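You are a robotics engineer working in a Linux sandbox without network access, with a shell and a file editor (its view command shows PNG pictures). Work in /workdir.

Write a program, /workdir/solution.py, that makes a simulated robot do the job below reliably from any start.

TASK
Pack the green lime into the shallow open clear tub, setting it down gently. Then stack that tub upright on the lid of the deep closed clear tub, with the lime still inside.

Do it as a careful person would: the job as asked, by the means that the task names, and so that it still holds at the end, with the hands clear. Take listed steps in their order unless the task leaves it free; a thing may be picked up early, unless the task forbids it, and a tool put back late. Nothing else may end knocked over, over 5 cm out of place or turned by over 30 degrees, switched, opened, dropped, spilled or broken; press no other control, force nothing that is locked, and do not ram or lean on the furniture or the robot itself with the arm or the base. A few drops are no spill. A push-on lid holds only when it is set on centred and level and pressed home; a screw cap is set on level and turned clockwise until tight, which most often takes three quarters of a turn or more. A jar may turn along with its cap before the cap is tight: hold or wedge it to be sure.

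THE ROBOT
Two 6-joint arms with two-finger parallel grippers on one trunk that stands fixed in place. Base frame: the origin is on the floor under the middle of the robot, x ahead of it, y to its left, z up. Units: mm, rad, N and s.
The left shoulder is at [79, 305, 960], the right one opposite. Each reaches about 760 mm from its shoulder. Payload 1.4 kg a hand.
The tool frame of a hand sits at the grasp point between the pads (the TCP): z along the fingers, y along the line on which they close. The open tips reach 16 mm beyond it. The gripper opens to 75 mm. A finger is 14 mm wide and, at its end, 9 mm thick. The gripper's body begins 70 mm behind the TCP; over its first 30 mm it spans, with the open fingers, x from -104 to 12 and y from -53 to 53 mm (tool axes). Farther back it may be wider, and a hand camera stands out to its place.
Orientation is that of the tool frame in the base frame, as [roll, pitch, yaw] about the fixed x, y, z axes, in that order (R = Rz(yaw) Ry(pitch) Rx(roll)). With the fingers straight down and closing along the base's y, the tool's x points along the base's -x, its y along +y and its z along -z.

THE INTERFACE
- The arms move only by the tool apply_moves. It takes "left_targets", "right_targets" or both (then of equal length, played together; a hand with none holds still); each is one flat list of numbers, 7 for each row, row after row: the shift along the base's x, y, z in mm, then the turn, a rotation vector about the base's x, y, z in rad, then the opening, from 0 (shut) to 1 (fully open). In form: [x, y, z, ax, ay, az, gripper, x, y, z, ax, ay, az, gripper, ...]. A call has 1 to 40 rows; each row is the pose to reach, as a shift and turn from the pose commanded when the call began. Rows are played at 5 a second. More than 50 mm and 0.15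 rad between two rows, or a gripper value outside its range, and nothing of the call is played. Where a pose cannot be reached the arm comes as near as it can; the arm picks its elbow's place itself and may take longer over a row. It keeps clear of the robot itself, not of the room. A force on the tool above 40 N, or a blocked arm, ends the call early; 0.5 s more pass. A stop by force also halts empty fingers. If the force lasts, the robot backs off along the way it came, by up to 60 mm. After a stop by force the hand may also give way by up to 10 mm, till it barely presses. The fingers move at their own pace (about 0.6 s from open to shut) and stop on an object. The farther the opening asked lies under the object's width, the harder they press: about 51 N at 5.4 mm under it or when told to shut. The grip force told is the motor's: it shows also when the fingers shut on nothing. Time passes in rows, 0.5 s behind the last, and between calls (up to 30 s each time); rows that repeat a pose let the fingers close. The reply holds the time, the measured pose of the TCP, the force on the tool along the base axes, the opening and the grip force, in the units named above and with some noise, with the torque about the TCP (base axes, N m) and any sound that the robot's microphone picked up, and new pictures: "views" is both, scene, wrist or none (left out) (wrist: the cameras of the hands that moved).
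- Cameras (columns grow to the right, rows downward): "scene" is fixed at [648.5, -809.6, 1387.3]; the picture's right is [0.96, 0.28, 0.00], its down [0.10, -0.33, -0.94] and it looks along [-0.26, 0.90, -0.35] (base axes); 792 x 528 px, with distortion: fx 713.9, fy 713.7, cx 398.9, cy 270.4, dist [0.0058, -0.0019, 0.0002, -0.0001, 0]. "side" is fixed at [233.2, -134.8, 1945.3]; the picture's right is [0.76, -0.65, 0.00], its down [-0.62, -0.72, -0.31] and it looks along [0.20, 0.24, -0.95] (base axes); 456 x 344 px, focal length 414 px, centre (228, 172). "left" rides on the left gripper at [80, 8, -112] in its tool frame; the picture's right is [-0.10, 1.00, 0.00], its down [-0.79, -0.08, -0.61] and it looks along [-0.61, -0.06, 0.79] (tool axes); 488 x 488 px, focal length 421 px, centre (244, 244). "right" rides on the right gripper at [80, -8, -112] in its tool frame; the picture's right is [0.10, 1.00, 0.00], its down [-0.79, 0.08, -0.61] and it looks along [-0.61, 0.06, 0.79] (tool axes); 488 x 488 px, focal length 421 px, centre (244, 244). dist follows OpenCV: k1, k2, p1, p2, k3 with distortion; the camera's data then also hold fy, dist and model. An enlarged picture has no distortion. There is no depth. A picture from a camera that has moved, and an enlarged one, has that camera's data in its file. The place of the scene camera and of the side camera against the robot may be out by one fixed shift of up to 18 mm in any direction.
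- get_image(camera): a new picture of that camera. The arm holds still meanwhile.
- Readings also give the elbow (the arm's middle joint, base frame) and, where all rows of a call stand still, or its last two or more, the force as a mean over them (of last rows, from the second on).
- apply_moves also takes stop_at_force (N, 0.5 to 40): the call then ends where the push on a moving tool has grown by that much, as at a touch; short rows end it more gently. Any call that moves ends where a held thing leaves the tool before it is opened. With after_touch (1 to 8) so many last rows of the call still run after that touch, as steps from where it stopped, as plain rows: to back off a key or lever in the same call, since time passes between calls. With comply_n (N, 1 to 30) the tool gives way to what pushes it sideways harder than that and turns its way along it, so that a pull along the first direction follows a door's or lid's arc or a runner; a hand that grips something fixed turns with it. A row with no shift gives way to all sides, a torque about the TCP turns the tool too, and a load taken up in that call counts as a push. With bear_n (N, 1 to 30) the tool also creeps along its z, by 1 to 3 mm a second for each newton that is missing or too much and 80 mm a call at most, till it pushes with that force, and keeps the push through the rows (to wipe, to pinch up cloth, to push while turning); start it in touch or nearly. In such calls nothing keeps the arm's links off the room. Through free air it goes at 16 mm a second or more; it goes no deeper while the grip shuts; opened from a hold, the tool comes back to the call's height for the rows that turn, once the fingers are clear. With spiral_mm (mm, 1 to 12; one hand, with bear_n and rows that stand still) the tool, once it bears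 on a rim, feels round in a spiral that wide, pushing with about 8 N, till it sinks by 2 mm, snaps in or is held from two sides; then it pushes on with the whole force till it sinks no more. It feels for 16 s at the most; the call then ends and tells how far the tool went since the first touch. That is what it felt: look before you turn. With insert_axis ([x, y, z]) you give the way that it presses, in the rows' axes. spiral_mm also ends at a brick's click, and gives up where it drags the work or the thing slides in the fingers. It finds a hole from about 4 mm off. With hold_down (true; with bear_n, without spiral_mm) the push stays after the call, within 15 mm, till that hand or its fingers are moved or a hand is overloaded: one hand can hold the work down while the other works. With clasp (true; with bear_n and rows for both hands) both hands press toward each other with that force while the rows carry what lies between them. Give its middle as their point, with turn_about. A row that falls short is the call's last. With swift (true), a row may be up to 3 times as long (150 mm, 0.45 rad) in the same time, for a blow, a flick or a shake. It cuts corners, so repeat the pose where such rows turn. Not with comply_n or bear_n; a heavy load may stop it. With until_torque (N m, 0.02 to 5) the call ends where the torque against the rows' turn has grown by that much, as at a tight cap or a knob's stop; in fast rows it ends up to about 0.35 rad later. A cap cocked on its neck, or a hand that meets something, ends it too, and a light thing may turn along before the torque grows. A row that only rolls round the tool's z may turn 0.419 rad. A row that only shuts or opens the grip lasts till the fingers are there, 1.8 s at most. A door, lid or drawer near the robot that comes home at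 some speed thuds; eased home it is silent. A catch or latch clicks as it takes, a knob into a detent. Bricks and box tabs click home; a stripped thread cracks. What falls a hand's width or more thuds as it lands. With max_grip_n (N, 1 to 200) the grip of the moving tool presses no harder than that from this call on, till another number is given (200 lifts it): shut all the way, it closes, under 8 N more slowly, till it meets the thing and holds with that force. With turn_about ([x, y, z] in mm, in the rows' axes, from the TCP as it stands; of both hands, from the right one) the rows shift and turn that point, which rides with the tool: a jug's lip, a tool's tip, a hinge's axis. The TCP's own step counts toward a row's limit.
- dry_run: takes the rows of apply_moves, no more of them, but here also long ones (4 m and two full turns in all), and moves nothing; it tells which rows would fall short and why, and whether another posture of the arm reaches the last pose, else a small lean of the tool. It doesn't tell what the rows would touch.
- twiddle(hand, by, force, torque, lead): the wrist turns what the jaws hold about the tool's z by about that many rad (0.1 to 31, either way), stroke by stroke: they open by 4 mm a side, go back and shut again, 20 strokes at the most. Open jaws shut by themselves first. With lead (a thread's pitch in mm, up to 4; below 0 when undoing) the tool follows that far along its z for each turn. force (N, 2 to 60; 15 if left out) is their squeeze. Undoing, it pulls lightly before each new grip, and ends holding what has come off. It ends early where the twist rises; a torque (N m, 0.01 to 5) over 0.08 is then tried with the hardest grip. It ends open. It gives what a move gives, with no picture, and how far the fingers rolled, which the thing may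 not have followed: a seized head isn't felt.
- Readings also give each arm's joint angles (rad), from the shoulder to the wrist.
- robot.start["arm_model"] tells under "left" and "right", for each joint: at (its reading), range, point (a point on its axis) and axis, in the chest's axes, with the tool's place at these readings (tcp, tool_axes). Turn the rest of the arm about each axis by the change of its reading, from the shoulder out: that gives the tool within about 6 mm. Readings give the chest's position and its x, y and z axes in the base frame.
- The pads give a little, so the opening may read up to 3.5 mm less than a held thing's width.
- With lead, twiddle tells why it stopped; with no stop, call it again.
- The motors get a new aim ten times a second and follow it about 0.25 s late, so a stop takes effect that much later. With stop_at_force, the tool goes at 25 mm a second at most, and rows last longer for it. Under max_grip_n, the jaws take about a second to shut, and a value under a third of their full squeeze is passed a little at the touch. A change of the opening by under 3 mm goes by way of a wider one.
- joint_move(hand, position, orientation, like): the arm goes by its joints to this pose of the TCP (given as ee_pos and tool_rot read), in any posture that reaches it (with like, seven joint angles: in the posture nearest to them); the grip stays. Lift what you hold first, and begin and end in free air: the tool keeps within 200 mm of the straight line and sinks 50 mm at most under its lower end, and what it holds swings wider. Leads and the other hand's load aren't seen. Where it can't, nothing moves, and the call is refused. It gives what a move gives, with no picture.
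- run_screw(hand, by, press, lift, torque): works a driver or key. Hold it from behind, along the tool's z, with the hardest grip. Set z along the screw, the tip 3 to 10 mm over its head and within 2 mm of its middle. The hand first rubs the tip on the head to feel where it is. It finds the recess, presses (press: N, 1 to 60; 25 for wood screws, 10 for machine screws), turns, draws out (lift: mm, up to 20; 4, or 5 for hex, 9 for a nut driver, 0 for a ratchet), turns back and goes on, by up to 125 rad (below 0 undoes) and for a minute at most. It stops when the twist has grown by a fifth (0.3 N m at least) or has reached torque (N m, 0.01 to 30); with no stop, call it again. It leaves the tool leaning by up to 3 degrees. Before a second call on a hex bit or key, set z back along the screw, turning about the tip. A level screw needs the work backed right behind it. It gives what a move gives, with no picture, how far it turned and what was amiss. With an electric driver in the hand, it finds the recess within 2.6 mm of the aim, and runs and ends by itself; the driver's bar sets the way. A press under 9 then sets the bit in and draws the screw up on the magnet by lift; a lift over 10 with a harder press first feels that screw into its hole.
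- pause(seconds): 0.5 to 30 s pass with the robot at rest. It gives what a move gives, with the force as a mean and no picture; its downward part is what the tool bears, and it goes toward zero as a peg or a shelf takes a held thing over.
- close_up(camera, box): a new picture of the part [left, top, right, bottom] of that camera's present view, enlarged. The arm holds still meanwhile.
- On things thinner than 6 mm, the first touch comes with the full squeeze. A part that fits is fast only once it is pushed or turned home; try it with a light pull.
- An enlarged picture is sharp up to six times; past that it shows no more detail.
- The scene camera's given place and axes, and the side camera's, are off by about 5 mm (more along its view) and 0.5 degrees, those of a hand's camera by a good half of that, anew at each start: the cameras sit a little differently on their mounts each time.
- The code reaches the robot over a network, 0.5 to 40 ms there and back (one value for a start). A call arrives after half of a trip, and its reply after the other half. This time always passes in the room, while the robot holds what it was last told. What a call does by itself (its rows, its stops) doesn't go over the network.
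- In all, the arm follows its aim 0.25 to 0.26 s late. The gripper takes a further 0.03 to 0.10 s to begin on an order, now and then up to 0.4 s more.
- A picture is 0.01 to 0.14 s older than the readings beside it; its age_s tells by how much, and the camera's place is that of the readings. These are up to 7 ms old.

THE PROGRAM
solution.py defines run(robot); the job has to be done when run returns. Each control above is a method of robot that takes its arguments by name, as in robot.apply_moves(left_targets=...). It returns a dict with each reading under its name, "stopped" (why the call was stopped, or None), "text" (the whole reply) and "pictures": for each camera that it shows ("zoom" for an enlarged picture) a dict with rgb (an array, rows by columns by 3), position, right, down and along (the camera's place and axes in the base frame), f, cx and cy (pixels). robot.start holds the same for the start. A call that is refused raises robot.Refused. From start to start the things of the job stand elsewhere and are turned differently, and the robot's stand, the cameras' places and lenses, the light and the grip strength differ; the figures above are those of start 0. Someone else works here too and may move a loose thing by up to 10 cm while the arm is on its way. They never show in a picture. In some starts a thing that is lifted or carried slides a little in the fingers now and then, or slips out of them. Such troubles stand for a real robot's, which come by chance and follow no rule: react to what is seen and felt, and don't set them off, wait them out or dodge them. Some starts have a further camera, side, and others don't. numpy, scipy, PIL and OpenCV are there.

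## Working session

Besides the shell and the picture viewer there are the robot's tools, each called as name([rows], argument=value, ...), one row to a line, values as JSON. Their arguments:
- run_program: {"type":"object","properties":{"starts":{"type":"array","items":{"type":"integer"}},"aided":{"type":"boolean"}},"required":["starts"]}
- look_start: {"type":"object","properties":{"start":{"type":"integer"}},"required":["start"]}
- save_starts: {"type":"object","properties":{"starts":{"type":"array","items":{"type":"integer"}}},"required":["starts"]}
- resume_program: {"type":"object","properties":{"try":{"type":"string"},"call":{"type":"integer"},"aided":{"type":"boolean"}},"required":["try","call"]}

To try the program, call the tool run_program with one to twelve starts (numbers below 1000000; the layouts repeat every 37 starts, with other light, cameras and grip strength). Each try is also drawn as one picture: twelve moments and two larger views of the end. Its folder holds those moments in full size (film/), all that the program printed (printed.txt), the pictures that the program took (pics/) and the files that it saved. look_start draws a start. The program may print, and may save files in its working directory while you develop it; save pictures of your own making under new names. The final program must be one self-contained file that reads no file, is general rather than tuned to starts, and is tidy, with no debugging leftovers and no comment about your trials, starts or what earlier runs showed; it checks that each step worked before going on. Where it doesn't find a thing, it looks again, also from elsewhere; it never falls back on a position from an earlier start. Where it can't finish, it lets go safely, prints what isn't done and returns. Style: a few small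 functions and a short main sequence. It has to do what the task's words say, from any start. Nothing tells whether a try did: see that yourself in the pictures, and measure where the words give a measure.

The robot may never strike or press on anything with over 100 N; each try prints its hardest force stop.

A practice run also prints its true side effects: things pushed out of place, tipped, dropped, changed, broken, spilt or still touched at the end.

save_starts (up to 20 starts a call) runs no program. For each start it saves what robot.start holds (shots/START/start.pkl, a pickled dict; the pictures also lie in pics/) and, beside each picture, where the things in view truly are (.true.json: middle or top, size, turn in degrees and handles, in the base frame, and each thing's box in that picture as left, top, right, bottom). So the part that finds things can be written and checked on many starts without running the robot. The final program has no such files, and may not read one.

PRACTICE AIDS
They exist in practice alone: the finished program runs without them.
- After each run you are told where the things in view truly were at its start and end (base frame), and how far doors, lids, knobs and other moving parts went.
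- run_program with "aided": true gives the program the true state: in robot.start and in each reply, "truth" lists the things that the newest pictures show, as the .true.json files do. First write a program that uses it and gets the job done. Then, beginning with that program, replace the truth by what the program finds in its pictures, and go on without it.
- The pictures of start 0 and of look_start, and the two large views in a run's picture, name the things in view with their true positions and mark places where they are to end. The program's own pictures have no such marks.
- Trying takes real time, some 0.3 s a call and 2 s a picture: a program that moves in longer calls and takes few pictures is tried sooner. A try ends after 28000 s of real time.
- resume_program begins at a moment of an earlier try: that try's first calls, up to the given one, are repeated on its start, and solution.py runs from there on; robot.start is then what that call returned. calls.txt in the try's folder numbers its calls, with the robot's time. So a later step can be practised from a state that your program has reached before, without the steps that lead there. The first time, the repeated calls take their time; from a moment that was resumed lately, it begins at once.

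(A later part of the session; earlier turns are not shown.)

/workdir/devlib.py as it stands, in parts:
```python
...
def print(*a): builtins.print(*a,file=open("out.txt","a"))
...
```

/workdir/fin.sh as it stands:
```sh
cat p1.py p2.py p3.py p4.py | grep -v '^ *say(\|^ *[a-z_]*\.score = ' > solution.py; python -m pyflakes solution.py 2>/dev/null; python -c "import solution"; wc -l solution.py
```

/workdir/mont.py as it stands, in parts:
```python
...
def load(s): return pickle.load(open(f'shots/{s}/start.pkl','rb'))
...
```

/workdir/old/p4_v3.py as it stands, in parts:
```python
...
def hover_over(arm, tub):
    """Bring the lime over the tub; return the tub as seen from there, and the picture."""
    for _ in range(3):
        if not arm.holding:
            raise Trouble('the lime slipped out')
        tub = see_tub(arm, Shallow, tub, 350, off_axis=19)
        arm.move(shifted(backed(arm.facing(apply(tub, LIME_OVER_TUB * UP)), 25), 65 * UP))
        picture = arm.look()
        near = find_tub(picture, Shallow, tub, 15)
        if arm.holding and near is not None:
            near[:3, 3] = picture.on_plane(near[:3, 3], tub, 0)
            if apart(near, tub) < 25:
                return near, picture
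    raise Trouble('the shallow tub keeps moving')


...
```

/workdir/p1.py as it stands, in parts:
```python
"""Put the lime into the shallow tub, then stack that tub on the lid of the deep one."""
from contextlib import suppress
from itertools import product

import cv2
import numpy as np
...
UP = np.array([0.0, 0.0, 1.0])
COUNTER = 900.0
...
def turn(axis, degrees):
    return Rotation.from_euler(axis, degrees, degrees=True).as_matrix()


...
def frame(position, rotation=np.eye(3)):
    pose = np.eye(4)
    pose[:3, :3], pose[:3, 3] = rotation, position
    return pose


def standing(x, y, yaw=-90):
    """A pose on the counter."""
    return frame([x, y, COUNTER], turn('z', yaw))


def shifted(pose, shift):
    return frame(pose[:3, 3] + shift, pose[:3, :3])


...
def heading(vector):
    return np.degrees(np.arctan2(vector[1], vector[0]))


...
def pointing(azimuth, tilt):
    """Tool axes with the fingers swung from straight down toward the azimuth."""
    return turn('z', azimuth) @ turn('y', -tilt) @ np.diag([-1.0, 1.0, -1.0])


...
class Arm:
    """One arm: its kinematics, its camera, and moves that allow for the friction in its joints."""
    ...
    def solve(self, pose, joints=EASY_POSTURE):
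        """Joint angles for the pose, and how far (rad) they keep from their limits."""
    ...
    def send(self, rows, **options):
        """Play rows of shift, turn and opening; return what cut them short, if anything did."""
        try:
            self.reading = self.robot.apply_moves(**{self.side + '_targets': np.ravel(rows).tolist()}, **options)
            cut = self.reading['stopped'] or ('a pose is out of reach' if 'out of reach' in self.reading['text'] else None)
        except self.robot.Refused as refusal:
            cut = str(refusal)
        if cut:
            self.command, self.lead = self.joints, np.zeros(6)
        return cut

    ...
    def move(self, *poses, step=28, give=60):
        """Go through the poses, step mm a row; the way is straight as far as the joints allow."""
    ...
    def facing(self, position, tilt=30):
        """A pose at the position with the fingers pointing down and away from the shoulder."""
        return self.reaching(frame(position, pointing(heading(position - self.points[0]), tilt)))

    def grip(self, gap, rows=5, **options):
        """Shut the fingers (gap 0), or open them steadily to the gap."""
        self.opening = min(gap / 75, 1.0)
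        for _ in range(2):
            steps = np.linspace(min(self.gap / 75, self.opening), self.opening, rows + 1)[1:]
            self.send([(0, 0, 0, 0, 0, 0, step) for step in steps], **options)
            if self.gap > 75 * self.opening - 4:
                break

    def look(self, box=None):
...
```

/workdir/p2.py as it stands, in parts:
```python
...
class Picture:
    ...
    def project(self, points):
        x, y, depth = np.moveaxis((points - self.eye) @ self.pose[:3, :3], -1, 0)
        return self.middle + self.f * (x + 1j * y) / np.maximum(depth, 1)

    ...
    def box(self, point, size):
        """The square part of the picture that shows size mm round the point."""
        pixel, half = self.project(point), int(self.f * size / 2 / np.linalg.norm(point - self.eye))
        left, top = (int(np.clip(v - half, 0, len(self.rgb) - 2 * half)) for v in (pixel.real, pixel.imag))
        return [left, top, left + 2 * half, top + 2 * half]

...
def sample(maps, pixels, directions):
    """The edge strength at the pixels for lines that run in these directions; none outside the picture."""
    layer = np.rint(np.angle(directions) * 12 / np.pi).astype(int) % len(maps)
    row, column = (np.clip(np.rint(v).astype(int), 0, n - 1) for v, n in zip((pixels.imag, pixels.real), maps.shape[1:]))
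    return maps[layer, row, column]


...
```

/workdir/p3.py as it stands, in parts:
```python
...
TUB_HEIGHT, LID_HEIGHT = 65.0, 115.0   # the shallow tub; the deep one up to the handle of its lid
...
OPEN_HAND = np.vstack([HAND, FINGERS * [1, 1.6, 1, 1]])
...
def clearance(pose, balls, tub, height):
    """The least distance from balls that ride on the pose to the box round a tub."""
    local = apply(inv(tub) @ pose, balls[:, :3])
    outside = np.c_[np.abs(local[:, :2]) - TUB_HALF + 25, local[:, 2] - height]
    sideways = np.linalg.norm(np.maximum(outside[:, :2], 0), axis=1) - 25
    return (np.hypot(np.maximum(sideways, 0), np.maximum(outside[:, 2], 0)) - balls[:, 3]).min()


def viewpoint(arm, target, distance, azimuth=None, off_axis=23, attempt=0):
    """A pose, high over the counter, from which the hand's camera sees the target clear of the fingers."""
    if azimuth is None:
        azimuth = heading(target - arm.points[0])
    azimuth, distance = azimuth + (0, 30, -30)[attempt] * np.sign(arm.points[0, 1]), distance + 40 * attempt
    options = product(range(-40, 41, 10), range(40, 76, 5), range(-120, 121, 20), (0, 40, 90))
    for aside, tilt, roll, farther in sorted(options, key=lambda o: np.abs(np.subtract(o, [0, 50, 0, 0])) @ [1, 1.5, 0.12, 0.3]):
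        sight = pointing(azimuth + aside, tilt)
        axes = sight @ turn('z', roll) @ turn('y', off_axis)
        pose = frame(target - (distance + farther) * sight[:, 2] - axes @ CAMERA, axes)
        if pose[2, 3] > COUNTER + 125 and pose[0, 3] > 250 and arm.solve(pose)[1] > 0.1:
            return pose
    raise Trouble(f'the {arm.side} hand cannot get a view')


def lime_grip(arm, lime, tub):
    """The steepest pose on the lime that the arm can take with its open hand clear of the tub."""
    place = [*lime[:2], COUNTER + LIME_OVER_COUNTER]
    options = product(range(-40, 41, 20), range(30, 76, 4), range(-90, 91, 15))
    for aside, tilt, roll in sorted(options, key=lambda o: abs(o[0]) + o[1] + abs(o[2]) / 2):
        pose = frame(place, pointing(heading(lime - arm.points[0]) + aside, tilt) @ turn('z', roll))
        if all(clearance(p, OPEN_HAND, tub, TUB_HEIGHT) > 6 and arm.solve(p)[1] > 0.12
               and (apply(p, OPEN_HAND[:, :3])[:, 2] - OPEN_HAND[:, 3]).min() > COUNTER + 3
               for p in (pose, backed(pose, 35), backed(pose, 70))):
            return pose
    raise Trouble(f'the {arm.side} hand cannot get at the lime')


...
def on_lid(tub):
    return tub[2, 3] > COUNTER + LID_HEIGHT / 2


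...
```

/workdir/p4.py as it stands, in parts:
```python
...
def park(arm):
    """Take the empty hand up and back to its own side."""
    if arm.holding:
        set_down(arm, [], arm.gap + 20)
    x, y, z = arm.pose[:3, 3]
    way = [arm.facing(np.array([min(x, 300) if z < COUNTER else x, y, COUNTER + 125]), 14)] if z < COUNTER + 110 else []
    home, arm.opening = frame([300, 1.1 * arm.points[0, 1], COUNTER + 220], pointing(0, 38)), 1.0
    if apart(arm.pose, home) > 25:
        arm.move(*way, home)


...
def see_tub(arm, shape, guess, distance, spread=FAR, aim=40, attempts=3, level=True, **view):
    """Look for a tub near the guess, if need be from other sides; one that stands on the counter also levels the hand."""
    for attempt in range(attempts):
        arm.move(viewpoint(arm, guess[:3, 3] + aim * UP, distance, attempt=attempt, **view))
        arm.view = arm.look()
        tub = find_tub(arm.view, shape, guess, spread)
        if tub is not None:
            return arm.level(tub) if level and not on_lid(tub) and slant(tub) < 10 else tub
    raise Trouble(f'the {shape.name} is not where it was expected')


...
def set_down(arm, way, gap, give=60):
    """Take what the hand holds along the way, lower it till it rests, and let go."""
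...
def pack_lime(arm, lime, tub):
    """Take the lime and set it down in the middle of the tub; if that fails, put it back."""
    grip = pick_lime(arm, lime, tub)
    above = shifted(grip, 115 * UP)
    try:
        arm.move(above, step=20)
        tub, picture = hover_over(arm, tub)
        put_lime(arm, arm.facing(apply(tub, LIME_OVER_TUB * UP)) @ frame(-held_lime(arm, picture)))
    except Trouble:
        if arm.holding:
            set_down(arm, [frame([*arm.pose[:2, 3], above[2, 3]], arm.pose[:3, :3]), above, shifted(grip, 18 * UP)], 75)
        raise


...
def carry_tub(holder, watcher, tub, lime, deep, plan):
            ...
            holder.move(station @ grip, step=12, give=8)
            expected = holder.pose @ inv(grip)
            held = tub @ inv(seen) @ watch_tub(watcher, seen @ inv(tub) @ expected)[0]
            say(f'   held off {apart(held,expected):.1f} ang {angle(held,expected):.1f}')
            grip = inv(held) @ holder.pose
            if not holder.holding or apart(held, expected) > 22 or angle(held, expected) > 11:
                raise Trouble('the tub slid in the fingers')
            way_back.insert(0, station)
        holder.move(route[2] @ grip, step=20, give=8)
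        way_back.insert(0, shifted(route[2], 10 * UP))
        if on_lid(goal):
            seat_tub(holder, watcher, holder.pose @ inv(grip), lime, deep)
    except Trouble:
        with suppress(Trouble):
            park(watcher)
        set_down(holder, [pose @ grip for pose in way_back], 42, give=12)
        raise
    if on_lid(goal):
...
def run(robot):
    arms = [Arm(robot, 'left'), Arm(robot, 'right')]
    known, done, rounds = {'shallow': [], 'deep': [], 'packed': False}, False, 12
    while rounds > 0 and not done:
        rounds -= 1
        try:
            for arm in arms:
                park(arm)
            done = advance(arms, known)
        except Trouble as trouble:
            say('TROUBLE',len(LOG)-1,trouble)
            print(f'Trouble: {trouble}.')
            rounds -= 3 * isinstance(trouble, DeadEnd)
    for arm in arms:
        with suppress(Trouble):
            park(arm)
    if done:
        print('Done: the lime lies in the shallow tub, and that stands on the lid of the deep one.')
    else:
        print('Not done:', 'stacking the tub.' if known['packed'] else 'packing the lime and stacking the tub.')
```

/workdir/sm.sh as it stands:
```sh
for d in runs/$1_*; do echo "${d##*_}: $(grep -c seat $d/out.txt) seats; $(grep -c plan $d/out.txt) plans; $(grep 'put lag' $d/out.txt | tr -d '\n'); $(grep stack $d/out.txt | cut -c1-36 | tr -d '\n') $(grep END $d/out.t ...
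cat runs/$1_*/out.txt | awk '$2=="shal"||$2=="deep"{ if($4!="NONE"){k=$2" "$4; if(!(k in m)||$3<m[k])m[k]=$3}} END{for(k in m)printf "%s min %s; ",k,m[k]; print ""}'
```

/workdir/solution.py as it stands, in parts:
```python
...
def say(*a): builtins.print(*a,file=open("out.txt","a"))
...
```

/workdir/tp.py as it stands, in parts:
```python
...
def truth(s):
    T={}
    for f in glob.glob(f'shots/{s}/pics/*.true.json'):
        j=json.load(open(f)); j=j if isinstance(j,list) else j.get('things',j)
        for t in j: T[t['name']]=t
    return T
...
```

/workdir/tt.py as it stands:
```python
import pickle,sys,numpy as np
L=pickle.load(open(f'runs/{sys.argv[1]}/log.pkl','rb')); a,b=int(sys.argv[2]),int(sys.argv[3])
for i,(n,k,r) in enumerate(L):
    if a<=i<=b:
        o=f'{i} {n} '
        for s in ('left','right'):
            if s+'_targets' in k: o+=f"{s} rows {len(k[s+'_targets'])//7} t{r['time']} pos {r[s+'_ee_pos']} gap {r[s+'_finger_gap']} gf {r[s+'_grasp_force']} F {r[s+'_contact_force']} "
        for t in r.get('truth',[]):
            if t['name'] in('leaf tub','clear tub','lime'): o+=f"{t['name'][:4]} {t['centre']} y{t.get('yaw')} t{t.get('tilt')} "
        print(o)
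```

```bash
cd /workdir && sh sm.sh 032 | cut -c1-150; for s in 63 65 31 39 71 72 74 75 76 77; do echo -n "$s: "; grep "held off" runs/032_start$s/out.txt | awk '{printf "%s/%s ",$3,$5}'; echo; done; python tt.py 032_start71 8 22 | cut -c1-175
```

```text
start31: 4 seats; 2 plans;    put lag -0.6;    stack [  2.4   0.2 111.9] 1.86997 END 101 354.0
start39: 4 seats; 1 plans;    put lag 1.9;    stack [  4.    1.3 114.6] 2.25829 END 70 233.9
start63: 4 seats; 2 plans;    put lag 1.2;    stack [  2.6  -0.3 112.2] 1.83488 END 96 324.6
start65: 4 seats; 2 plans;    put lag 5.7;    stack [  2.9   2.2 113. ] 1.64315 END 100 333.1
   # 52  ['left hand out of reach, approached as far as the arm can: row 10 (row 10: the arm would meet the other arm; short by 12.0 mm and 
TROUBLE 52 a pose is out of reach
start71: 3 seats; 1 plans;    put lag 1.1;    stack [  4.8   0.6 113.1] 1.33517 END 84 289.8
   # 14 stopped in row 1 (right hand): the force on the tool passed its limit at 40 N (the reading []
TROUBLE 18 the lime slipped out
start72: 5 seats; 2 plans;    put lag -3.0;    stack [  0.7   0.5 113.1] 2.46707 END 98 334.7
TROUBLE 50 the tub slid in the fingers
start74: 4 seats; 1 plans;    put lag -3.8;    stack [  4.1   1.2 112.7] 1.79532 END 72 238.1
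start75: 4 seats; 1 plans;    put lag -1.7;    stack [  7.   -1.6 115.2] 2.54612 END 68 230.4
start76: 4 seats; 1 plans;    put lag 2.6;    stack [  4.2   2.  113.1] 1.47400 END 70 235.6
start77: 5 seats; 1 plans;    put lag -3.1;    stack [  2.1   1.5 111.8] 1.93104 END 71 241.0
shal sp50 min 0.64; deep sp50 min 0.42; shal sp15 min 0.33; deep sp15 min 0.42; deep sp130 min 0.38; shal sp130 min 0.39; shal sp30 min 0.43; shal sp4
63: 4.3/0.8 2.5/0.2 5.6/0.8 2.0/0.2 
65: 3.7/0.1 2.4/0.3 8.4/0.9 6.9/1.6 
31: 5.4/0.4 4.0/0.5 3.9/2.6 5.5/3.0 
39: 7.4/2.1 5.0/2.3 
71: 6.9/0.5 5.2/0.3 
72: 29.2/1.6 9.6/2.2 2.2/0.3 
74: 8.8/0.7 1.7/0.3 
75: 6.5/1.0 3.7/0.4 
76: 5.2/1.4 5.2/0.5 
77: 2.7/0.7 7.6/2.3 
8 get_image lime [683.0, -258.0, 923.0] y-160.0 t0 leaf [472.0, 31.0, 932.0] y82.0 t0 clea [540.0, 330.0, 950.0] y-90.0 t0 
9 apply_moves right rows 28 t32.4 pos [601.0, -235.0, 1029.2] gap 74.9 gf 0.0 F [-6.0, -2.4, -3.7] lime [683.0, -258.0, 923.0] y-160.0 t0 leaf [472.0, 31.0, 932.0] y82.0 t0 cl
10 get_image lime [683.0, -258.0, 923.0] y-160.0 t0 leaf [472.0, 31.0, 932.0] y82.0 t0 clea [540.0, 330.0, 950.0] y-90.0 t0 
11 apply_moves right rows 28 t38.7 pos [630.7, -259.5, 978.8] gap 74.9 gf 0.0 F [6.9, 0.9, 1.8] lime [683.0, -258.0, 923.0] y-160.0 t0 leaf [472.0, 31.0, 932.0] y82.0 t0 clea 
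12 get_image lime [683.0, -258.0, 923.0] y-160.0 t0 leaf [472.0, 31.0, 932.0] y82.0 t0 clea [540.0, 330.0, 950.0] y-90.0 t0 
13 apply_moves right rows 17 t42.8 pos [681.3, -259.0, 929.9] gap 74.9 gf 0.1 F [-23.9, -0.8, -3.4] lime [683.0, -258.0, 923.0] y-160.0 t0 leaf [472.0, 31.0, 932.0] y82.0 t0 c
14 apply_moves right rows 7 t44.0 pos [683.4, -259.1, 931.0] gap 62.9 gf 0.0 F [6.7, -0.2, 2.2] lime [683.0, -258.0, 923.0] y-160.0 t0 leaf [472.0, 31.0, 932.0] y82.0 t0 clea 
15 apply_moves right rows 16 t48.2 pos [683.6, -261.1, 1046.2] gap 0.0 gf 0.0 F [-8.5, 0.1, -3.9] lime [683.0, -258.0, 923.0] y-160.0 t0 leaf [472.0, 31.0, 932.0] y82.0 t0 cle
16 apply_moves right rows 27 t54.2 pos [363.6, -51.1, 1117.2] gap 0.0 gf 0.1 F [0.4, -0.8, -2.2] lime [683.0, -258.0, 923.0] y-160.0 t0 leaf [472.0, 31.0, 932.0] y82.0 t0 clea
17 get_image lime [683.0, -258.0, 923.0] y-160.0 t0 leaf [472.0, 31.0, 932.0] y82.0 t0 clea [540.0, 330.0, 950.0] y-90.0 t0 
18 apply_moves right rows 19 t59.5 pos [456.4, 37.7, 1017.9] gap 0.0 gf 0.0 F [-5.6, -4.8, -2.7] lime [683.0, -258.0, 923.0] y-160.0 t0 leaf [549.0, 74.0, 932.0] y82.0 t0 clea
19 apply_moves right rows 31 t66.2 pos [298.3, -332.3, 1126.2] gap 74.7 gf 0.0 F [0.7, 1.7, -2.2] lime [683.0, -258.0, 923.0] y-160.0 t0 leaf [549.0, 74.0, 932.0] y82.0 t0 cle
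20 apply_moves right rows 20 t70.8 pos [337.5, -67.4, 1122.7] gap 74.7 gf 0.1 F [-2.6, -2.8, -5.1] lime [683.0, -258.0, 923.0] y-160.0 t0 leaf [549.0, 74.0, 932.0] y82.0 t0 cl
21 get_image lime [683.0, -258.0, 923.0] y-160.0 t0 leaf [549.0, 74.0, 932.0] y82.0 t0 clea [540.0, 330.0, 950.0] y-90.0 t0 
22 apply_moves right rows 22 t76.7 pos [426.2, 18.2, 1089.1] gap 74.7 gf 0.0 F [-3.0, -3.6, -2.4] lime [683.0, -258.0, 923.0] y-160.0 t0 leaf [549.0, 74.0, 932.0] y82.0 t0 cle
```

```bash
cd /workdir && python - <<'E'
import pickle
L=pickle.load(open('runs/032_start71/log.pkl','rb'))
for i in (11,13,14):
    r=L[i][2]; print(i,r['right_joint angles'],r['right_tool_rot'],r.get('right_mean force'),r['stopped'])
L=pickle.load(open('runs/032_start65/log.pkl','rb'))
print([l for l in L[52][2]['text'].split('\n') if 'reach' in l])
for i in range(46,58):
    n,k,r=L[i]
    if 'time' in r: print(i,list(k)[0],len(list(k.values())[0])//7,r['left_ee_pos'],r['left_finger_gap'],r['right_ee_pos'])
E
grep "plan\|round" runs/032_start65/out.txt runs/032_start72/out.txt; python tt.py 032_start72 40 49 | cut -c1-175
```

```text
11 [0.061, 0.759, 0.0, 0.895, 0.787, 1.545, 0.021] [3.098, 0.7, -3.109] [7.96, 1.19, 1.92] None
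13 [0.056, 1.126, 0.0, 0.41, 0.902, 1.539, 0.017] [3.096, 0.701, -3.109] [-11.97, 0.06, 1.71] None
14 [0.058, 1.143, 0.0, 0.375, 0.915, 1.543, 0.01] [3.105, 0.708, -3.098] [-18.75, -0.76, -3.23] stopped in row 1 (right hand): the force on the tool passed its limit at 40 N (the readings are from after the stop); the commanded pose is now the measured one
['left hand out of reach, approached as far as the arm can: row 10 (row 10: the arm would meet the other arm; short by 12.0 mm and 0.0 rad)']
46 left_targets 13 [404.2, 36.4, 964.4] 12.7 [367.7, -112.4, 1153.0]
47 left_targets 12 [406.6, 39.2, 944.9] 12.7 [367.7, -112.3, 1153.1]
48 left_targets 13 [406.6, 39.5, 934.3] 12.7 [367.7, -112.3, 1153.1]
49 left_targets 13 [407.9, 39.3, 929.6] 12.7 [368.0, -112.6, 1153.2]
50 left_targets 13 [410.9, 39.3, 928.9] 12.7 [368.0, -112.6, 1153.2]
51 left_targets 8 [415.7, 37.7, 924.3] 41.5 [368.0, -112.6, 1153.2]
52 left_targets 22 [387.4, 44.9, 996.8] 41.5 [368.0, -112.5, 1153.2]
53 left_targets 34 [298.4, 328.1, 1127.4] 74.4 [368.9, -113.0, 1153.6]
54 right_targets 40 [298.2, 328.2, 1127.1] 74.4 [296.7, -330.2, 1123.3]
55 left_targets 18 [313.1, 163.3, 1117.9] 74.4 [296.7, -330.3, 1123.3]
57 left_targets 19 [263.9, 308.8, 1120.8] 74.4 [296.6, -330.3, 1123.2]
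runs/032_start65/out.txt:round [462.   99.2 900. ] 8.492365906978551e-05 None
runs/032_start65/out.txt:round [459.7  82.4 900. ] 0.0009253783907363097 [-10.   2.  27.]
runs/032_start65/out.txt:   plan left [-65.1  -3.1  29.4] [466.8  41.8 900. ] (0, 0)
runs/032_start65/out.txt:round [469.5  42.2 900. ] 4.094554566467037e-06 [-10.   2.  27.]
runs/032_start65/out.txt:   plan left [32.7 71.  29.4] [ 487.3  323.1 1015. ] (0, 0)
runs/032_start65/out.txt:round [ 492.6  324.7 1030.8] 4.117956369405659 [ 0. -4. 27.]
runs/032_start72/out.txt:round [ 500.2 -100.3  900. ] 9.884988179178431e-05 None
runs/032_start72/out.txt:round [500.3 -97.8 900. ] 1.2074182697257333e-06 [-1. -2. 27.]
runs/032_start72/out.txt:   plan left [40.3 62.5 29.4] [ 536.9  318.9 1015. ] (0, 0)
runs/032_start72/out.txt:round [ 501.3 -100.1  900. ] 0.00026854676125467295 [ 0. -5. 27.]
runs/032_start72/out.txt:   plan left [39.6 63.  29.4] [ 537.8  319.2 1015. ] (-30, 0)
runs/032_start72/out.txt:round [ 535.9  323.7 1014.7] 4.08682451942099 [ 2. -5. 27.]
40 apply_moves left rows 16 t131.1 pos [521.4, -52.6, 937.1] gap 45.0 gf 0.2 F [-3.5, 3.3, -0.2] lime [504.0, -107.0, 927.0] y-115.0 t0 leaf [503.0, -108.0, 932.0] y-170.0 t0 
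41 apply_moves left rows 5 t133.1 pos [521.7, -52.5, 937.5] gap 12.5 gf 55.0 F [-3.0, 2.3, 0.6] lime [504.0, -113.0, 927.0] y-117.0 t0 leaf [502.0, -114.0, 932.0] y-171.0 t0 c
42 apply_moves left rows 12 t136.0 pos [520.4, -50.8, 941.3] gap 12.5 gf 54.6 F [-5.4, 4.9, -2.0] lime [503.0, -112.0, 930.0] y-117.0 t2 leaf [501.0, -113.0, 935.0] y-171.0 t2
43 apply_moves left rows 13 t139.2 pos [519.8, -50.2, 964.7] gap 12.5 gf 54.9 F [0.6, 0.1, -2.2] lime [507.0, -121.0, 929.0] y-108.0 t1 leaf [503.0, -118.0, 934.0] y-171.0 t1 
44 close_up lime [507.0, -121.0, 929.0] y-108.0 t1 leaf [503.0, -118.0, 934.0] y-171.0 t1 clea [540.0, 330.0, 950.0] y-90.0 t0 
45 apply_moves right rows 37 t147.6 pos [298.2, -332.2, 1135.5] gap 75.0 gf 0.2 F [1.2, 0.0, 2.1] lime [506.0, -121.0, 929.0] y-108.0 t1 leaf [502.0, -118.0, 935.0] y-171.0 t1
46 apply_moves left rows 12 t150.5 pos [519.6, -37.0, 971.5] gap 12.5 gf 55.0 F [4.6, -4.5, -0.8] lime [506.0, -110.0, 936.0] y-108.0 t1 leaf [502.0, -107.0, 941.0] y-170.0 t1
47 apply_moves left rows 13 t153.7 pos [521.1, -37.6, 962.4] gap 12.5 gf 55.4 F [-0.2, -0.4, -0.2] lime [507.0, -110.0, 928.0] y-107.0 t0 leaf [503.0, -108.0, 933.0] y-170.0 t
48 apply_moves left rows 13 t156.8 pos [522.0, -39.1, 961.4] gap 12.5 gf 55.3 F [3.9, -4.8, 3.4] lime [508.0, -112.0, 928.0] y-108.0 t0 leaf [504.0, -109.0, 933.0] y-171.0 t0 
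49 apply_moves left rows 8 t159.0 pos [524.9, -40.0, 959.4] gap 41.6 gf 0.0 F [0.7, -0.7, 0.3] lime [508.0, -112.0, 927.0] y-108.0 t0 leaf [504.0, -109.0, 932.0] y-171.0 t0 cl
```

```bash
cd /workdir && python - <<'E'
s=open('p1.py').read()
s=s.replace("""        for _ in range(2):
            steps = np.linspace(min(self.gap / 75, self.opening), self.opening, rows + 1)[1:]
            self.send([(0, 0, 0, 0, 0, 0, step) for step in steps], **options)
            if self.gap > 75 * self.opening - 4:
                break
""","""        for _ in range(3):
            steps = np.linspace(min(self.gap / 75, self.opening), self.opening, rows + 1)[1:]
            cut = self.send([(0, 0, 0, 0, 0, 0, step) for step in steps], **options)
            if not cut and self.gap > 75 * self.opening - 4:
                break
""")
open('p1.py','w').write(s)
s=open('p2.py').read()
s=s.replace("""        pixel, half = self.project(point), int(self.f * size / 2 / np.linalg.norm(point - self.eye))
""","""        pixel, half = self.project(point), int(min(self.f * size / np.linalg.norm(point - self.eye), len(self.rgb) - 8) / 2)
""")
open('p2.py','w').write(s)
s=open('p3.py').read()
s=s.replace("""    for aside, tilt, roll in sorted(options, key=lambda o: abs(o[0]) + o[1] + abs(o[2]) / 2):
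        pose = frame(place, pointing(heading(lime - arm.points[0]) + aside, tilt) @ turn('z', roll))
        if all(clearance(p, OPEN_HAND, tub, TUB_HEIGHT) > 6 and arm.solve(p)[1] > 0.12
""","""    for room, (aside, tilt, roll) in product((0.2, 0.1), sorted(options, key=lambda o: abs(o[0]) + o[1] + abs(o[2]) / 2)):
        pose = frame(place, pointing(heading(lime - arm.points[0]) + aside, tilt) @ turn('z', roll))
        if all(clearance(p, OPEN_HAND, tub, TUB_HEIGHT) > 6 and arm.solve(p)[1] > room
""")
open('p3.py','w').write(s)
s=open('p4.py').read()
s=s.replace("""        holder.move(route[2] @ grip, step=20, give=8)
""","""        if not on_lid(goal):
            park(watcher)
        holder.move(route[2] @ grip, step=20, give=8)
""")
s=s.replace("        except Trouble as trouble:\n            say('TROUBLE'","        except (Trouble, robot.Refused, ValueError, cv2.error) as trouble:\n            say('TROUBLE'")
open('p4.py','w').write(s)
E
cat > tl.py <<'E'
from tp import *
o=[]
for s in range(37):
    T=truth(s); st=pickle.load(open(f'shots/{s}/start.pkl','rb')); right=Arm(types.SimpleNamespace(start=st),'right')
    tub=standing(*T['leaf tub']['centre'][:2],T['leaf tub']['yaw']); lime=np.array(T['lime']['centre']); t0=time.time()
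    g=lime_grip(right,lime,tub); o.append(f"{s}:x{lime[0]:.0f} t{np.degrees(np.arccos(-g[2,2])):.0f} e{right.solve(g)[0][2]:.2f} r{np.degrees(np.arcsin(g[2,1])):.0f}")
print(' | '.join(o))
E
python tl.py; sh fin.sh; awk 'length>120' solution.py | wc -l;  awk 'length>125 {print length": "$0}' solution.py
```

```text
0:x526 t30 e1.44 r0 | 1:x593 t30 e1.04 r0 | 2:x654 t38 e0.80 r0 | 3:x580 t30 e1.17 r0 | 4:x493 t30 e1.61 r0 | 5:x615 t30 e0.84 r0 | 6:x477 t30 e1.75 r0 | 7:x612 t30 e0.86 r0 | 8:x576 t30 e1.20 r0 | 9:x669 t42 e0.86 r0 | 10:x519 t30 e1.39 r0 | 11:x488 t30 e1.67 r0 | 12:x636 t34 e0.82 r0 | 13:x422 t30 e2.03 r0 | 14:x605 t30 e0.92 r0 | 15:x489 t30 e1.73 r0 | 16:x621 t30 e0.77 r0 | 17:x418 t30 e2.04 r0 | 18:x633 t34 e0.76 r0 | 19:x521 t30 e1.43 r0 | 20:x551 t30 e1.38 r0 | 21:x517 t30 e1.45 r0 | 22:x489 t30 e1.72 r0 | 23:x651 t38 e0.82 r0 | 24:x508 t30 e1.63 r0 | 25:x464 t30 e1.82 r0 | 26:x615 t30 e0.81 r0 | 27:x517 t30 e1.55 r0 | 28:x470 t30 e1.67 r0 | 29:x660 t38 e0.74 r0 | 30:x554 t30 e1.35 r0 | 31:x554 t30 e1.33 r0 | 32:x568 t30 e1.13 r0 | 33:x526 t30 e1.51 r0 | 34:x683 t46 e0.89 r0 | 35:x530 t30 e1.51 r0 | 36:x525 t30 e1.54 r0
952 solution.py
8
135:     shifts = np.stack(np.meshgrid(grid, grid, np.linspace(-42, 42, 7) if spread > 60 else np.linspace(-28, 28, 11)), -1).reshape(-1, 3)
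129:     for aside, tilt, roll, farther in sorted(options, key=lambda o: np.abs(np.subtract(o, [0, 50, 0, 0])) @ [1, 1.5, 0.12, 0.3]):
```

```bash
cd /workdir && python - <<'E'
def sub(f,pairs):
    s=open(f).read()
    for a,b in pairs:
        assert a in s,(f,a)
        s=s.replace(a,b)
    open(f,'w').write(s)
sub('p1.py',[("""            cut = self.reading['stopped'] or ('a pose is out of reach' if 'out of reach' in self.reading['text'] else None)
""","""            fell_short = 'out of reach' in self.reading['text']
            cut = self.reading['stopped'] or ('a pose is out of reach' if fell_short else None)
""")])
sub('p2.py',[("""    shifts = np.stack(np.meshgrid(grid, grid, np.linspace(-42, 42, 7) if spread > 60 else np.linspace(-28, 28, 11)), -1).reshape(-1, 3)
    found = []
""","""    heights = np.linspace(-42, 42, 7) if spread > 60 else np.linspace(-28, 28, 11)
    shifts, found = np.stack(np.meshgrid(grid, grid, heights), -1).reshape(-1, 3), []
"""),
("""        pixel, half = self.project(point), int(min(self.f * size / np.linalg.norm(point - self.eye), len(self.rgb) - 8) / 2)
""","""        pixel = self.project(point)
        half = int(min(self.f * size / np.linalg.norm(point - self.eye), len(self.rgb) - 8) / 2)
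"""),
("""    row, column = (np.clip(np.rint(v).astype(int), 0, n - 1) for v, n in zip((pixels.imag, pixels.real), maps.shape[1:]))
""","""    row = np.clip(np.rint(pixels.imag).astype(int), 0, maps.shape[1] - 1)
    column = np.clip(np.rint(pixels.real).astype(int), 0, maps.shape[2] - 1)
""")])
sub('p3.py',[("""    options = product(range(-40, 41, 10), range(40, 76, 5), range(-120, 121, 20), (0, 40, 90))
    for aside, tilt, roll, farther in sorted(options, key=lambda o: np.abs(np.subtract(o, [0, 50, 0, 0])) @ [1, 1.5, 0.12, 0.3]):
""","""    options = sorted(product(range(-40, 41, 10), range(40, 76, 5), range(-120, 121, 20), (0, 40, 90)),
                     key=lambda option: np.abs(np.subtract(option, [0, 50, 0, 0])) @ [1, 1.5, 0.12, 0.3])
    for aside, tilt, roll, farther in options:
"""),
("""    options = product(range(-40, 41, 20), range(30, 76, 4), range(-90, 91, 15))
    for room, (aside, tilt, roll) in product((0.2, 0.1), sorted(options, key=lambda o: abs(o[0]) + o[1] + abs(o[2]) / 2)):
""","""    options = sorted(product(range(-40, 41, 20), range(30, 76, 4), range(-90, 91, 15)),
                     key=lambda option: np.abs(option) @ [1, 1, 0.5])
    for room, (aside, tilt, roll) in product((0.2, 0.1), options):
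""")])
sub('p4.py',[("""    way = [arm.facing(np.array([min(x, 300) if z < COUNTER else x, y, COUNTER + 125]), 14)] if z < COUNTER + 110 else []
""","""    lifted = np.array([min(x, 300) if z < COUNTER else x, y, COUNTER + 125])
    way = [arm.facing(lifted, 14)] if z < COUNTER + 110 else []
"""),
("""            set_down(arm, [frame([*arm.pose[:2, 3], above[2, 3]], arm.pose[:3, :3]), above, shifted(grip, 18 * UP)], 75)
""","""            lifted = frame([*arm.pose[:2, 3], above[2, 3]], arm.pose[:3, :3])
            set_down(arm, [lifted, above, shifted(grip, 18 * UP)], 75)
"""),
('''"""Look for a tub near the guess, if need be from other sides; one that stands on the counter also levels the hand."""''','''"""Look for a tub near the guess, if need be from other sides; one on the counter also levels the hand."""''')])
sub('p1.py',[('''"""Put the lime into the shallow tub, then stack that tub on the lid of the deep one."""''','''"""Put the lime into the shallow tub, then stack that tub on the lid of the deep one.

Each round looks at how things stand with the hand cameras and takes the next step, so a step that
went wrong is simply made again. Poses are 4 x 4 matrices in the base frame, lengths are in mm.
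"""''')])
E
sh fin.sh; awk 'length>120 {print length": "$0}' solution.py; grep -n "say\|LOG\|score =\|open(" solution.py; for i in 1 2 3 4; do cp p$i.py old/p${i}_v4.py; done; cp solution.py old/final_v4.py
```

```text
963 solution.py
121:         scores = sample(wide, pixels, picture.project(apply(pose, points + tangents) + shifts[:, None]) - pixels).mean(1)
```

run_program(starts=[1001,1002,1003,1004,1005,1006,1007,1008,1009,1010,1011,1012])

```text
start 1001: the program ran to its end; ended at 236 s after 70 calls; force stops 0; side effects: none; picture: runs/033_start1001/film.png
truly, at the start (base frame, mm): lime middle [654.0, -348.0, 923.0], turned -159.0 degrees; leaf tub middle [561.0, -111.0, 932.0], turned -104.0 degrees; tub lid middle [590.0, 280.0, 1006.0], turned -90.0 degrees; clear tub middle [590.0, 280.0, 950.0], turned -90.0 degrees; chicory leaf middle [553.0, 620.0, 907.0], turned -88.0 degrees; cloth drawer middle [627.0, 38.0, 731.0], slid to 0.0 (shut 0.0, open 380.0); baking drawer middle [627.0, 572.0, 731.0], slid to 0.0 (shut 0.0, open 380.0)
truly, at the end (base frame, mm): lime middle [589.0, 279.0, 1042.0], turned -120.0 degrees; leaf tub middle [590.0, 274.0, 1047.0], turned -90.0 degrees; tub lid middle [590.0, 280.0, 1006.0], turned -90.0 degrees; clear tub middle [590.0, 280.0, 950.0], turned -90.0 degrees
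truly, parts that move: cloth drawer slides from 0 (shut) to 380 (open) mm: 0 at the start, 0 to 0 on the way, 0 at the end; baking drawer slides from 0 (shut) to 380 (open) mm: 0 at the start, 0 to 0 on the way, 0 at the end; dial turns from 0 (shut) to 355 (open) degrees: 0 at the start, 0 to 0 on the way, 0 at the end; plating tongs leg turns from 0 (shut) to 8 (open) degrees: -0 at the start, -0 to -0 on the way, -0 at the end
Done: the lime lies in the shallow tub, and that stands on the lid of the deep one.

start 1002: the program ran to its end; ended at 247 s after 70 calls; force stops 0; side effects: none; picture: runs/033_start1002/film.png
truly, at the start (base frame, mm): lime middle [580.0, -266.0, 923.0], turned 150.0 degrees; leaf tub middle [540.0, -37.0, 932.0], turned 118.0 degrees; tub lid middle [540.0, 330.0, 1006.0], turned -90.0 degrees; clear tub middle [540.0, 330.0, 950.0], turned -90.0 degrees; cloth drawer middle [577.0, 88.0, 731.0], slid to 0.0 (shut 0.0, open 380.0); sponge middle [715.0, -420.0, 916.0]; chicory leaf middle [503.0, 670.0, 907.0], turned -88.0 degrees; hard cheese middle [716.0, -152.0, 918.0], turned -75.0 degrees
truly, at the end (base frame, mm): lime middle [539.0, 317.0, 1042.0], turned 165.0 degrees; leaf tub middle [540.0, 326.0, 1047.0], turned 91.0 degrees; tub lid middle [540.0, 330.0, 1006.0], turned -90.0 degrees; clear tub middle [540.0, 330.0, 950.0], turned -90.0 degrees
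truly, parts that move: cloth drawer slides from 0 (shut) to 380 (open) mm: 0 at the start, 0 to 0 on the way, 0 at the end; dial turns from 0 (shut) to 355 (open) degrees: 0 at the start, 0 to 0 on the way, 0 at the end
Done: the lime lies in the shallow tub, and that stands on the lid of the deep one.

start 1003: the program ran to its end; ended at 239 s after 73 calls; force stops 0; side effects: none; picture: runs/033_start1003/film.png
truly, at the start (base frame, mm): lime middle [493.0, -172.0, 923.0], turned 120.0 degrees; leaf tub middle [581.0, 16.0, 932.0], turned -160.0 degrees; tub lid middle [590.0, 280.0, 1006.0], turned -90.0 degrees; clear tub middle [590.0, 280.0, 950.0], turned -90.0 degrees; chicory leaf middle [553.0, 620.0, 907.0], turned -88.0 degrees; cloth drawer middle [627.0, 38.0, 731.0], slid to 0.0 (shut 0.0, open 380.0); baking drawer middle [627.0, 572.0, 731.0], slid to 0.0 (shut 0.0, open 380.0)
truly, at the end (base frame, mm): lime middle [599.0, 273.0, 1042.0], turned 118.0 degrees; leaf tub middle [589.0, 272.0, 1048.0], turned 179.0 degrees; tub lid middle [590.0, 280.0, 1006.0], turned -90.0 degrees; clear tub middle [590.0, 280.0, 950.0], turned -90.0 degrees; chicory leaf middle [553.0, 620.0, 907.0], turned -88.0 degrees
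truly, parts that move: cloth drawer slides from 0 (shut) to 380 (open) mm: 0 at the start, 0 to 0 on the way, 0 at the end; baking drawer slides from 0 (shut) to 380 (open) mm: 0 at the start, 0 to 0 on the way, 0 at the end; dial turns from 0 (shut) to 355 (open) degrees: 0 at the start, 0 to 0 on the way, 0 at the end
Done: the lime lies in the shallow tub, and that stands on the lid of the deep one.

start 1004: the program ran to its end; ended at 325 s after 96 calls; force stops 0; side effects: none; picture: runs/033_start1004/film.png
truly, at the start (base frame, mm): lime middle [615.0, -263.0, 923.0], turned -111.0 degrees; leaf tub middle [482.0, -53.0, 932.0], turned 24.0 degrees; tub lid middle [540.0, 230.0, 1006.0], turned -90.0 degrees; clear tub middle [540.0, 230.0, 950.0], turned -90.0 degrees; chicory leaf middle [503.0, 570.0, 907.0], turned -88.0 degrees; baking drawer middle [577.0, 522.0, 731.0], slid to 0.0 (shut 0.0, open 380.0); chicory leaf middle [583.0, 570.0, 906.0], turned -88.0 degrees; hard cheese middle [716.0, -252.0, 918.0], turned -75.0 degrees; cloth drawer middle [577.0, -12.0, 731.0], slid to 0.0 (shut 0.0, open 380.0)
truly, at the end (base frame, mm): lime middle [546.0, 226.0, 1042.0], turned -112.0 degrees; leaf tub middle [542.0, 222.0, 1047.0], turned 0.0 degrees; tub lid middle [540.0, 230.0, 1006.0], turned -90.0 degrees; clear tub middle [540.0, 230.0, 950.0], turned -90.0 degrees; chicory leaf middle [503.0, 570.0, 907.0], turned -88.0 degrees; chicory leaf middle [583.0, 570.0, 906.0], turned -88.0 degrees
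truly, parts that move: baking drawer slides from 0 (shut) to 380 (open) mm: 0 at the start, 0 to 0 on the way, 0 at the end; cloth drawer slides from 0 (shut) to 380 (open) mm: 0 at the start, 0 to 0 on the way, 0 at the end; dial turns from 0 (shut) to 355 (open) degrees: 0 at the start, 0 to 0 on the way, 0 at the end
Trouble: the tub slid in the fingers.
Done: the lime lies in the shallow tub, and that stands on the lid of the deep one.

start 1005: the program ran to its end; ended at 236 s after 72 calls; force stops 0; side effects: none; picture: runs/033_start1005/film.png
truly, at the start (base frame, mm): lime middle [477.0, -220.0, 923.0], turned 104.0 degrees; leaf tub middle [472.0, -52.0, 932.0], turned 14.0 degrees; tub lid middle [490.0, 280.0, 1006.0], turned -90.0 degrees; clear tub middle [490.0, 280.0, 950.0], turned -90.0 degrees; baking drawer middle [527.0, 572.0, 731.0], slid to 0.0 (shut 0.0, open 380.0); sponge middle [665.0, -470.0, 916.0]; hard cheese middle [666.0, -202.0, 918.0], turned -75.0 degrees; cloth drawer middle [527.0, 38.0, 731.0], slid to 0.0 (shut 0.0, open 380.0); tin drawer middle [527.0, 572.0, 559.0], slid to 0.0 (shut 0.0, open 380.0)
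truly, at the end (base frame, mm): lime middle [499.0, 279.0, 1042.0], turned 112.0 degrees; leaf tub middle [491.0, 276.0, 1047.0], turned -1.0 degrees; tub lid middle [490.0, 280.0, 1006.0], turned -90.0 degrees; clear tub middle [490.0, 280.0, 950.0], turned -90.0 degrees; chicory leaf middle [453.0, 620.0, 907.0], turned -88.0 degrees; hard cheese middle [666.0, -202.0, 918.0], turned -75.0 degrees; chicory leaf middle [533.0, 620.0, 906.0], turned -88.0 degrees; sponge middle [665.0, -470.0, 916.0]
truly, parts that move: baking drawer slides from 0 (shut) to 380 (open) mm: 0 at the start, 0 to 0 on the way, 0 at the end; cloth drawer slides from 0 (shut) to 380 (open) mm: 0 at the start, 0 to 0 on the way, 0 at the end; tin drawer slides from 0 (shut) to 380 (open) mm: 0 at the start, 0 to 0 on the way, 0 at the end; dial turns from 0 (shut) to 355 (open) degrees: 0 at the start, 0 to 0 on the way, 0 at the end
Done: the lime lies in the shallow tub, and that stands on the lid of the deep one.

start 1006: the program ran to its end; ended at 227 s after 70 calls; force stops 0; side effects: none; picture: runs/033_start1006/film.png
truly, at the start (base frame, mm): lime middle [612.0, -345.0, 923.0], turned 65.0 degrees; leaf tub middle [476.0, -69.0, 932.0], turned -168.0 degrees; tub lid middle [540.0, 230.0, 1006.0], turned -90.0 degrees; clear tub middle [540.0, 230.0, 950.0], turned -90.0 degrees; chicory leaf middle [503.0, 570.0, 907.0], turned -88.0 degrees; baking drawer middle [577.0, 522.0, 731.0], slid to 0.0 (shut 0.0, open 380.0); chicory leaf middle [583.0, 570.0, 906.0], turned -88.0 degrees; hard cheese middle [716.0, -252.0, 918.0], turned -75.0 degrees; cloth drawer middle [577.0, -12.0, 731.0], slid to 0.0 (shut 0.0, open 380.0)
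truly, at the end (base frame, mm): lime middle [545.0, 226.0, 1042.0], turned 84.0 degrees; leaf tub middle [541.0, 225.0, 1047.0], turned 179.0 degrees; tub lid middle [540.0, 230.0, 1006.0], turned -90.0 degrees; clear tub middle [540.0, 230.0, 950.0], turned -90.0 degrees; chicory leaf middle [503.0, 570.0, 907.0], turned -88.0 degrees; chicory leaf middle [583.0, 570.0, 906.0], turned -88.0 degrees
truly, parts that move: baking drawer slides from 0 (shut) to 380 (open) mm: 0 at the start, 0 to 0 on the way, 0 at the end; cloth drawer slides from 0 (shut) to 380 (open) mm: 0 at the start, 0 to 0 on the way, 0 at the end; dial turns from 0 (shut) to 355 (open) degrees: 0 at the start, 0 to 0 on the way, 0 at the end
Done: the lime lies in the shallow tub, and that stands on the lid of the deep one.

start 1007: the program ran to its end; ended at 235 s after 69 calls; force stops 0; side effects: none; picture: runs/033_start1007/film.png
truly, at the start (base frame, mm): lime middle [576.0, -260.0, 923.0], turned -32.0 degrees; leaf tub middle [519.0, -14.0, 932.0], turned 37.0 degrees; tub lid middle [540.0, 330.0, 1006.0], turned -90.0 degrees; clear tub middle [540.0, 330.0, 950.0], turned -90.0 degrees; cloth drawer middle [577.0, 88.0, 731.0], slid to 0.0 (shut 0.0, open 380.0); chicory leaf middle [503.0, 670.0, 907.0], turned -88.0 degrees; hard cheese middle [716.0, -152.0, 918.0], turned -75.0 degrees; baking drawer middle [577.0, 622.0, 731.0], slid to 0.0 (shut 0.0, open 380.0)
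truly, at the end (base frame, mm): lime middle [547.0, 316.0, 1042.0], turned -36.0 degrees; leaf tub middle [540.0, 329.0, 1047.0], turned 0.0 degrees; tub lid middle [540.0, 330.0, 1006.0], turned -90.0 degrees; clear tub middle [540.0, 330.0, 950.0], turned -90.0 degrees
truly, parts that move: cloth drawer slides from 0 (shut) to 380 (open) mm: 0 at the start, 0 to 0 on the way, 0 at the end; baking drawer slides from 0 (shut) to 380 (open) mm: 0 at the start, 0 to 0 on the way, 0 at the end; dial turns from 0 (shut) to 355 (open) degrees: 0 at the start, 0 to 0 on the way, 0 at the end
Done: the lime lies in the shallow tub, and that stands on the lid of the deep one.

start 1008: the program ran to its end; ended at 340 s after 98 calls; force stops 0; side effects: none; picture: runs/033_start1008/film.png
truly, at the start (base frame, mm): lime middle [669.0, -288.0, 923.0], turned -126.0 degrees; leaf tub middle [522.0, 22.0, 932.0], turned -174.0 degrees; tub lid middle [590.0, 230.0, 1006.0], turned -90.0 degrees; clear tub middle [590.0, 230.0, 950.0], turned -90.0 degrees; chicory leaf middle [553.0, 570.0, 907.0], turned -88.0 degrees; baking drawer middle [627.0, 522.0, 731.0], slid to 0.0 (shut 0.0, open 380.0); chicory leaf middle [633.0, 570.0, 906.0], turned -88.0 degrees
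truly, at the end (base frame, mm): lime middle [585.0, 220.0, 1042.0], turned -100.0 degrees; leaf tub middle [592.0, 226.0, 1048.0], turned -180.0 degrees; tub lid middle [590.0, 230.0, 1006.0], turned -90.0 degrees; clear tub middle [590.0, 230.0, 950.0], turned -90.0 degrees; chicory leaf middle [553.0, 570.0, 907.0], turned -88.0 degrees
truly, parts that move: baking drawer slides from 0 (shut) to 380 (open) mm: 0 at the start, 0 to 0 on the way, 0 at the end; dial turns from 0 (shut) to 355 (open) degrees: 0 at the start, 0 to 0 on the way, 0 at the end; cloth drawer slides from 0 (shut) to 380 (open) mm: 0 at the start, 0 to 0 on the way, 0 at the end
Done: the lime lies in the shallow tub, and that stands on the lid of the deep one.

start 1009: the program ran to its end; ended at 342 s after 103 calls; force stops 0; side effects: none; picture: runs/033_start1009/film.png
truly, at the start (base frame, mm): lime middle [519.0, -473.0, 923.0], turned -46.0 degrees; leaf tub middle [522.0, 4.0, 932.0], turned 9.0 degrees; tub lid middle [540.0, 230.0, 1006.0], turned -90.0 degrees; clear tub middle [540.0, 230.0, 950.0], turned -90.0 degrees; chicory leaf middle [503.0, 570.0, 907.0], turned -88.0 degrees; baking drawer middle [577.0, 522.0, 731.0], slid to 0.0 (shut 0.0, open 380.0); chicory leaf middle [583.0, 570.0, 906.0], turned -88.0 degrees; sponge middle [715.0, -520.0, 916.0]; low dariole mould middle [674.0, -768.0, 922.0], turned -90.0 degrees; cloth drawer middle [577.0, -12.0, 731.0], slid to 0.0 (shut 0.0, open 380.0)
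truly, at the end (base frame, mm): lime middle [551.0, 220.0, 1042.0], turned 13.0 degrees; leaf tub middle [538.0, 229.0, 1048.0], turned 0.0 degrees; tub lid middle [540.0, 230.0, 1006.0], turned -90.0 degrees; clear tub middle [540.0, 230.0, 950.0], turned -90.0 degrees; chicory leaf middle [503.0, 570.0, 907.0], turned -88.0 degrees; chicory leaf middle [583.0, 570.0, 906.0], turned -88.0 degrees
truly, parts that move: baking drawer slides from 0 (shut) to 380 (open) mm: 0 at the start, 0 to 0 on the way, 0 at the end; cloth drawer slides from 0 (shut) to 380 (open) mm: 0 at the start, 0 to 0 on the way, 0 at the end; dial turns from 0 (shut) to 355 (open) degrees: 0 at the start, 0 to 0 on the way, 0 at the end
Done: the lime lies in the shallow tub, and that stands on the lid of the deep one.

start 1010: the program ran to its end; ended at 246 s after 76 calls; force stops 0; side effects: none; picture: runs/033_start1010/film.png
truly, at the start (base frame, mm): lime middle [488.0, -403.0, 923.0], turned -170.0 degrees; leaf tub middle [496.0, -121.0, 932.0], turned 146.0 degrees; tub lid middle [540.0, 280.0, 1006.0], turned -90.0 degrees; clear tub middle [540.0, 280.0, 950.0], turned -90.0 degrees; chicory leaf middle [503.0, 620.0, 907.0], turned -88.0 degrees; cloth drawer middle [577.0, 38.0, 731.0], slid to 0.0 (shut 0.0, open 380.0); baking drawer middle [577.0, 572.0, 731.0], slid to 0.0 (shut 0.0, open 380.0); low dariole mould middle [674.0, -718.0, 922.0], turned -90.0 degrees; steel kitchen scale middle [533.0, -911.0, 910.0], turned -70.0 degrees; chicory leaf middle [583.0, 620.0, 906.0], turned -88.0 degrees; sponge middle [715.0, -470.0, 916.0]
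truly, at the end (base frame, mm): lime middle [541.0, 278.0, 1042.0], turned -109.0 degrees; leaf tub middle [542.0, 274.0, 1047.0], turned 179.0 degrees; tub lid middle [540.0, 280.0, 1006.0], turned -90.0 degrees; clear tub middle [540.0, 280.0, 950.0], turned -90.0 degrees; chicory leaf middle [503.0, 620.0, 907.0], turned -88.0 degrees
truly, parts that move: cloth drawer slides from 0 (shut) to 380 (open) mm: 0 at the start, 0 to 0 on the way, 0 at the end; baking drawer slides from 0 (shut) to 380 (open) mm: 0 at the start, 0 to 0 on the way, 0 at the end; dial turns from 0 (shut) to 355 (open) degrees: 0 at the start, 0 to 0 on the way, 0 at the end
Done: the lime lies in the shallow tub, and that stands on the lid of the deep one.

start 1011: the program ran to its end; ended at 243 s after 73 calls; force stops 0; side effects: none; picture: runs/033_start1011/film.png
truly, at the start (base frame, mm): lime middle [636.0, -279.0, 923.0], turned -15.0 degrees; leaf tub middle [545.0, 2.0, 932.0], turned -135.0 degrees; tub lid middle [590.0, 280.0, 1006.0], turned -90.0 degrees; clear tub middle [590.0, 280.0, 950.0], turned -90.0 degrees; chicory leaf middle [553.0, 620.0, 907.0], turned -88.0 degrees; cloth drawer middle [627.0, 38.0, 731.0], slid to 0.0 (shut 0.0, open 380.0); baking drawer middle [627.0, 572.0, 731.0], slid to 0.0 (shut 0.0, open 380.0)
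truly, at the end (base frame, mm): lime middle [595.0, 274.0, 1042.0], turned -30.0 degrees; leaf tub middle [590.0, 272.0, 1047.0], turned 179.0 degrees; tub lid middle [590.0, 280.0, 1006.0], turned -90.0 degrees; clear tub middle [590.0, 280.0, 950.0], turned -90.0 degrees
truly, parts that move: cloth drawer slides from 0 (shut) to 380 (open) mm: 0 at the start, 0 to 0 on the way, 0 at the end; baking drawer slides from 0 (shut) to 380 (open) mm: 0 at the start, 0 to 0 on the way, 0 at the end; dial turns from 0 (shut) to 355 (open) degrees: 0 at the start, 0 to 0 on the way, 0 at the end
Done: the lime lies in the shallow tub, and that stands on the lid of the deep one.

start 1012: the program ran to its end; ended at 343 s after 101 calls; force stops 0; side effects: none; picture: runs/033_start1012/film.png
truly, at the start (base frame, mm): lime middle [422.0, -309.0, 923.0], turned 77.0 degrees; leaf tub middle [533.0, 76.0, 932.0], turned -164.0 degrees; tub lid middle [540.0, 280.0, 1006.0], turned -90.0 degrees; clear tub middle [540.0, 280.0, 950.0], turned -90.0 degrees; chicory leaf middle [503.0, 620.0, 907.0], turned -88.0 degrees; cloth drawer middle [577.0, 38.0, 731.0], slid to 0.0 (shut 0.0, open 380.0); baking drawer middle [577.0, 572.0, 731.0], slid to 0.0 (shut 0.0, open 380.0); chicory leaf middle [583.0, 620.0, 906.0], turned -88.0 degrees; sponge middle [715.0, -470.0, 916.0]
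truly, at the end (base frame, mm): lime middle [546.0, 276.0, 1042.0], turned 98.0 degrees; leaf tub middle [536.0, 275.0, 1047.0], turned -180.0 degrees; tub lid middle [540.0, 280.0, 1006.0], turned -90.0 degrees; clear tub middle [540.0, 280.0, 950.0], turned -90.0 degrees; chicory leaf middle [503.0, 620.0, 907.0], turned -88.0 degrees
truly, parts that move: cloth drawer slides from 0 (shut) to 380 (open) mm: 0 at the start, 0 to 0 on the way, 0 at the end; baking drawer slides from 0 (shut) to 380 (open) mm: 0 at the start, 0 to 0 on the way, 0 at the end; dial turns from 0 (shut) to 355 (open) degrees: 0 at the start, 0 to 0 on the way, 0 at the end
Done: the lime lies in the shallow tub, and that stands on the lid of the deep one.
```

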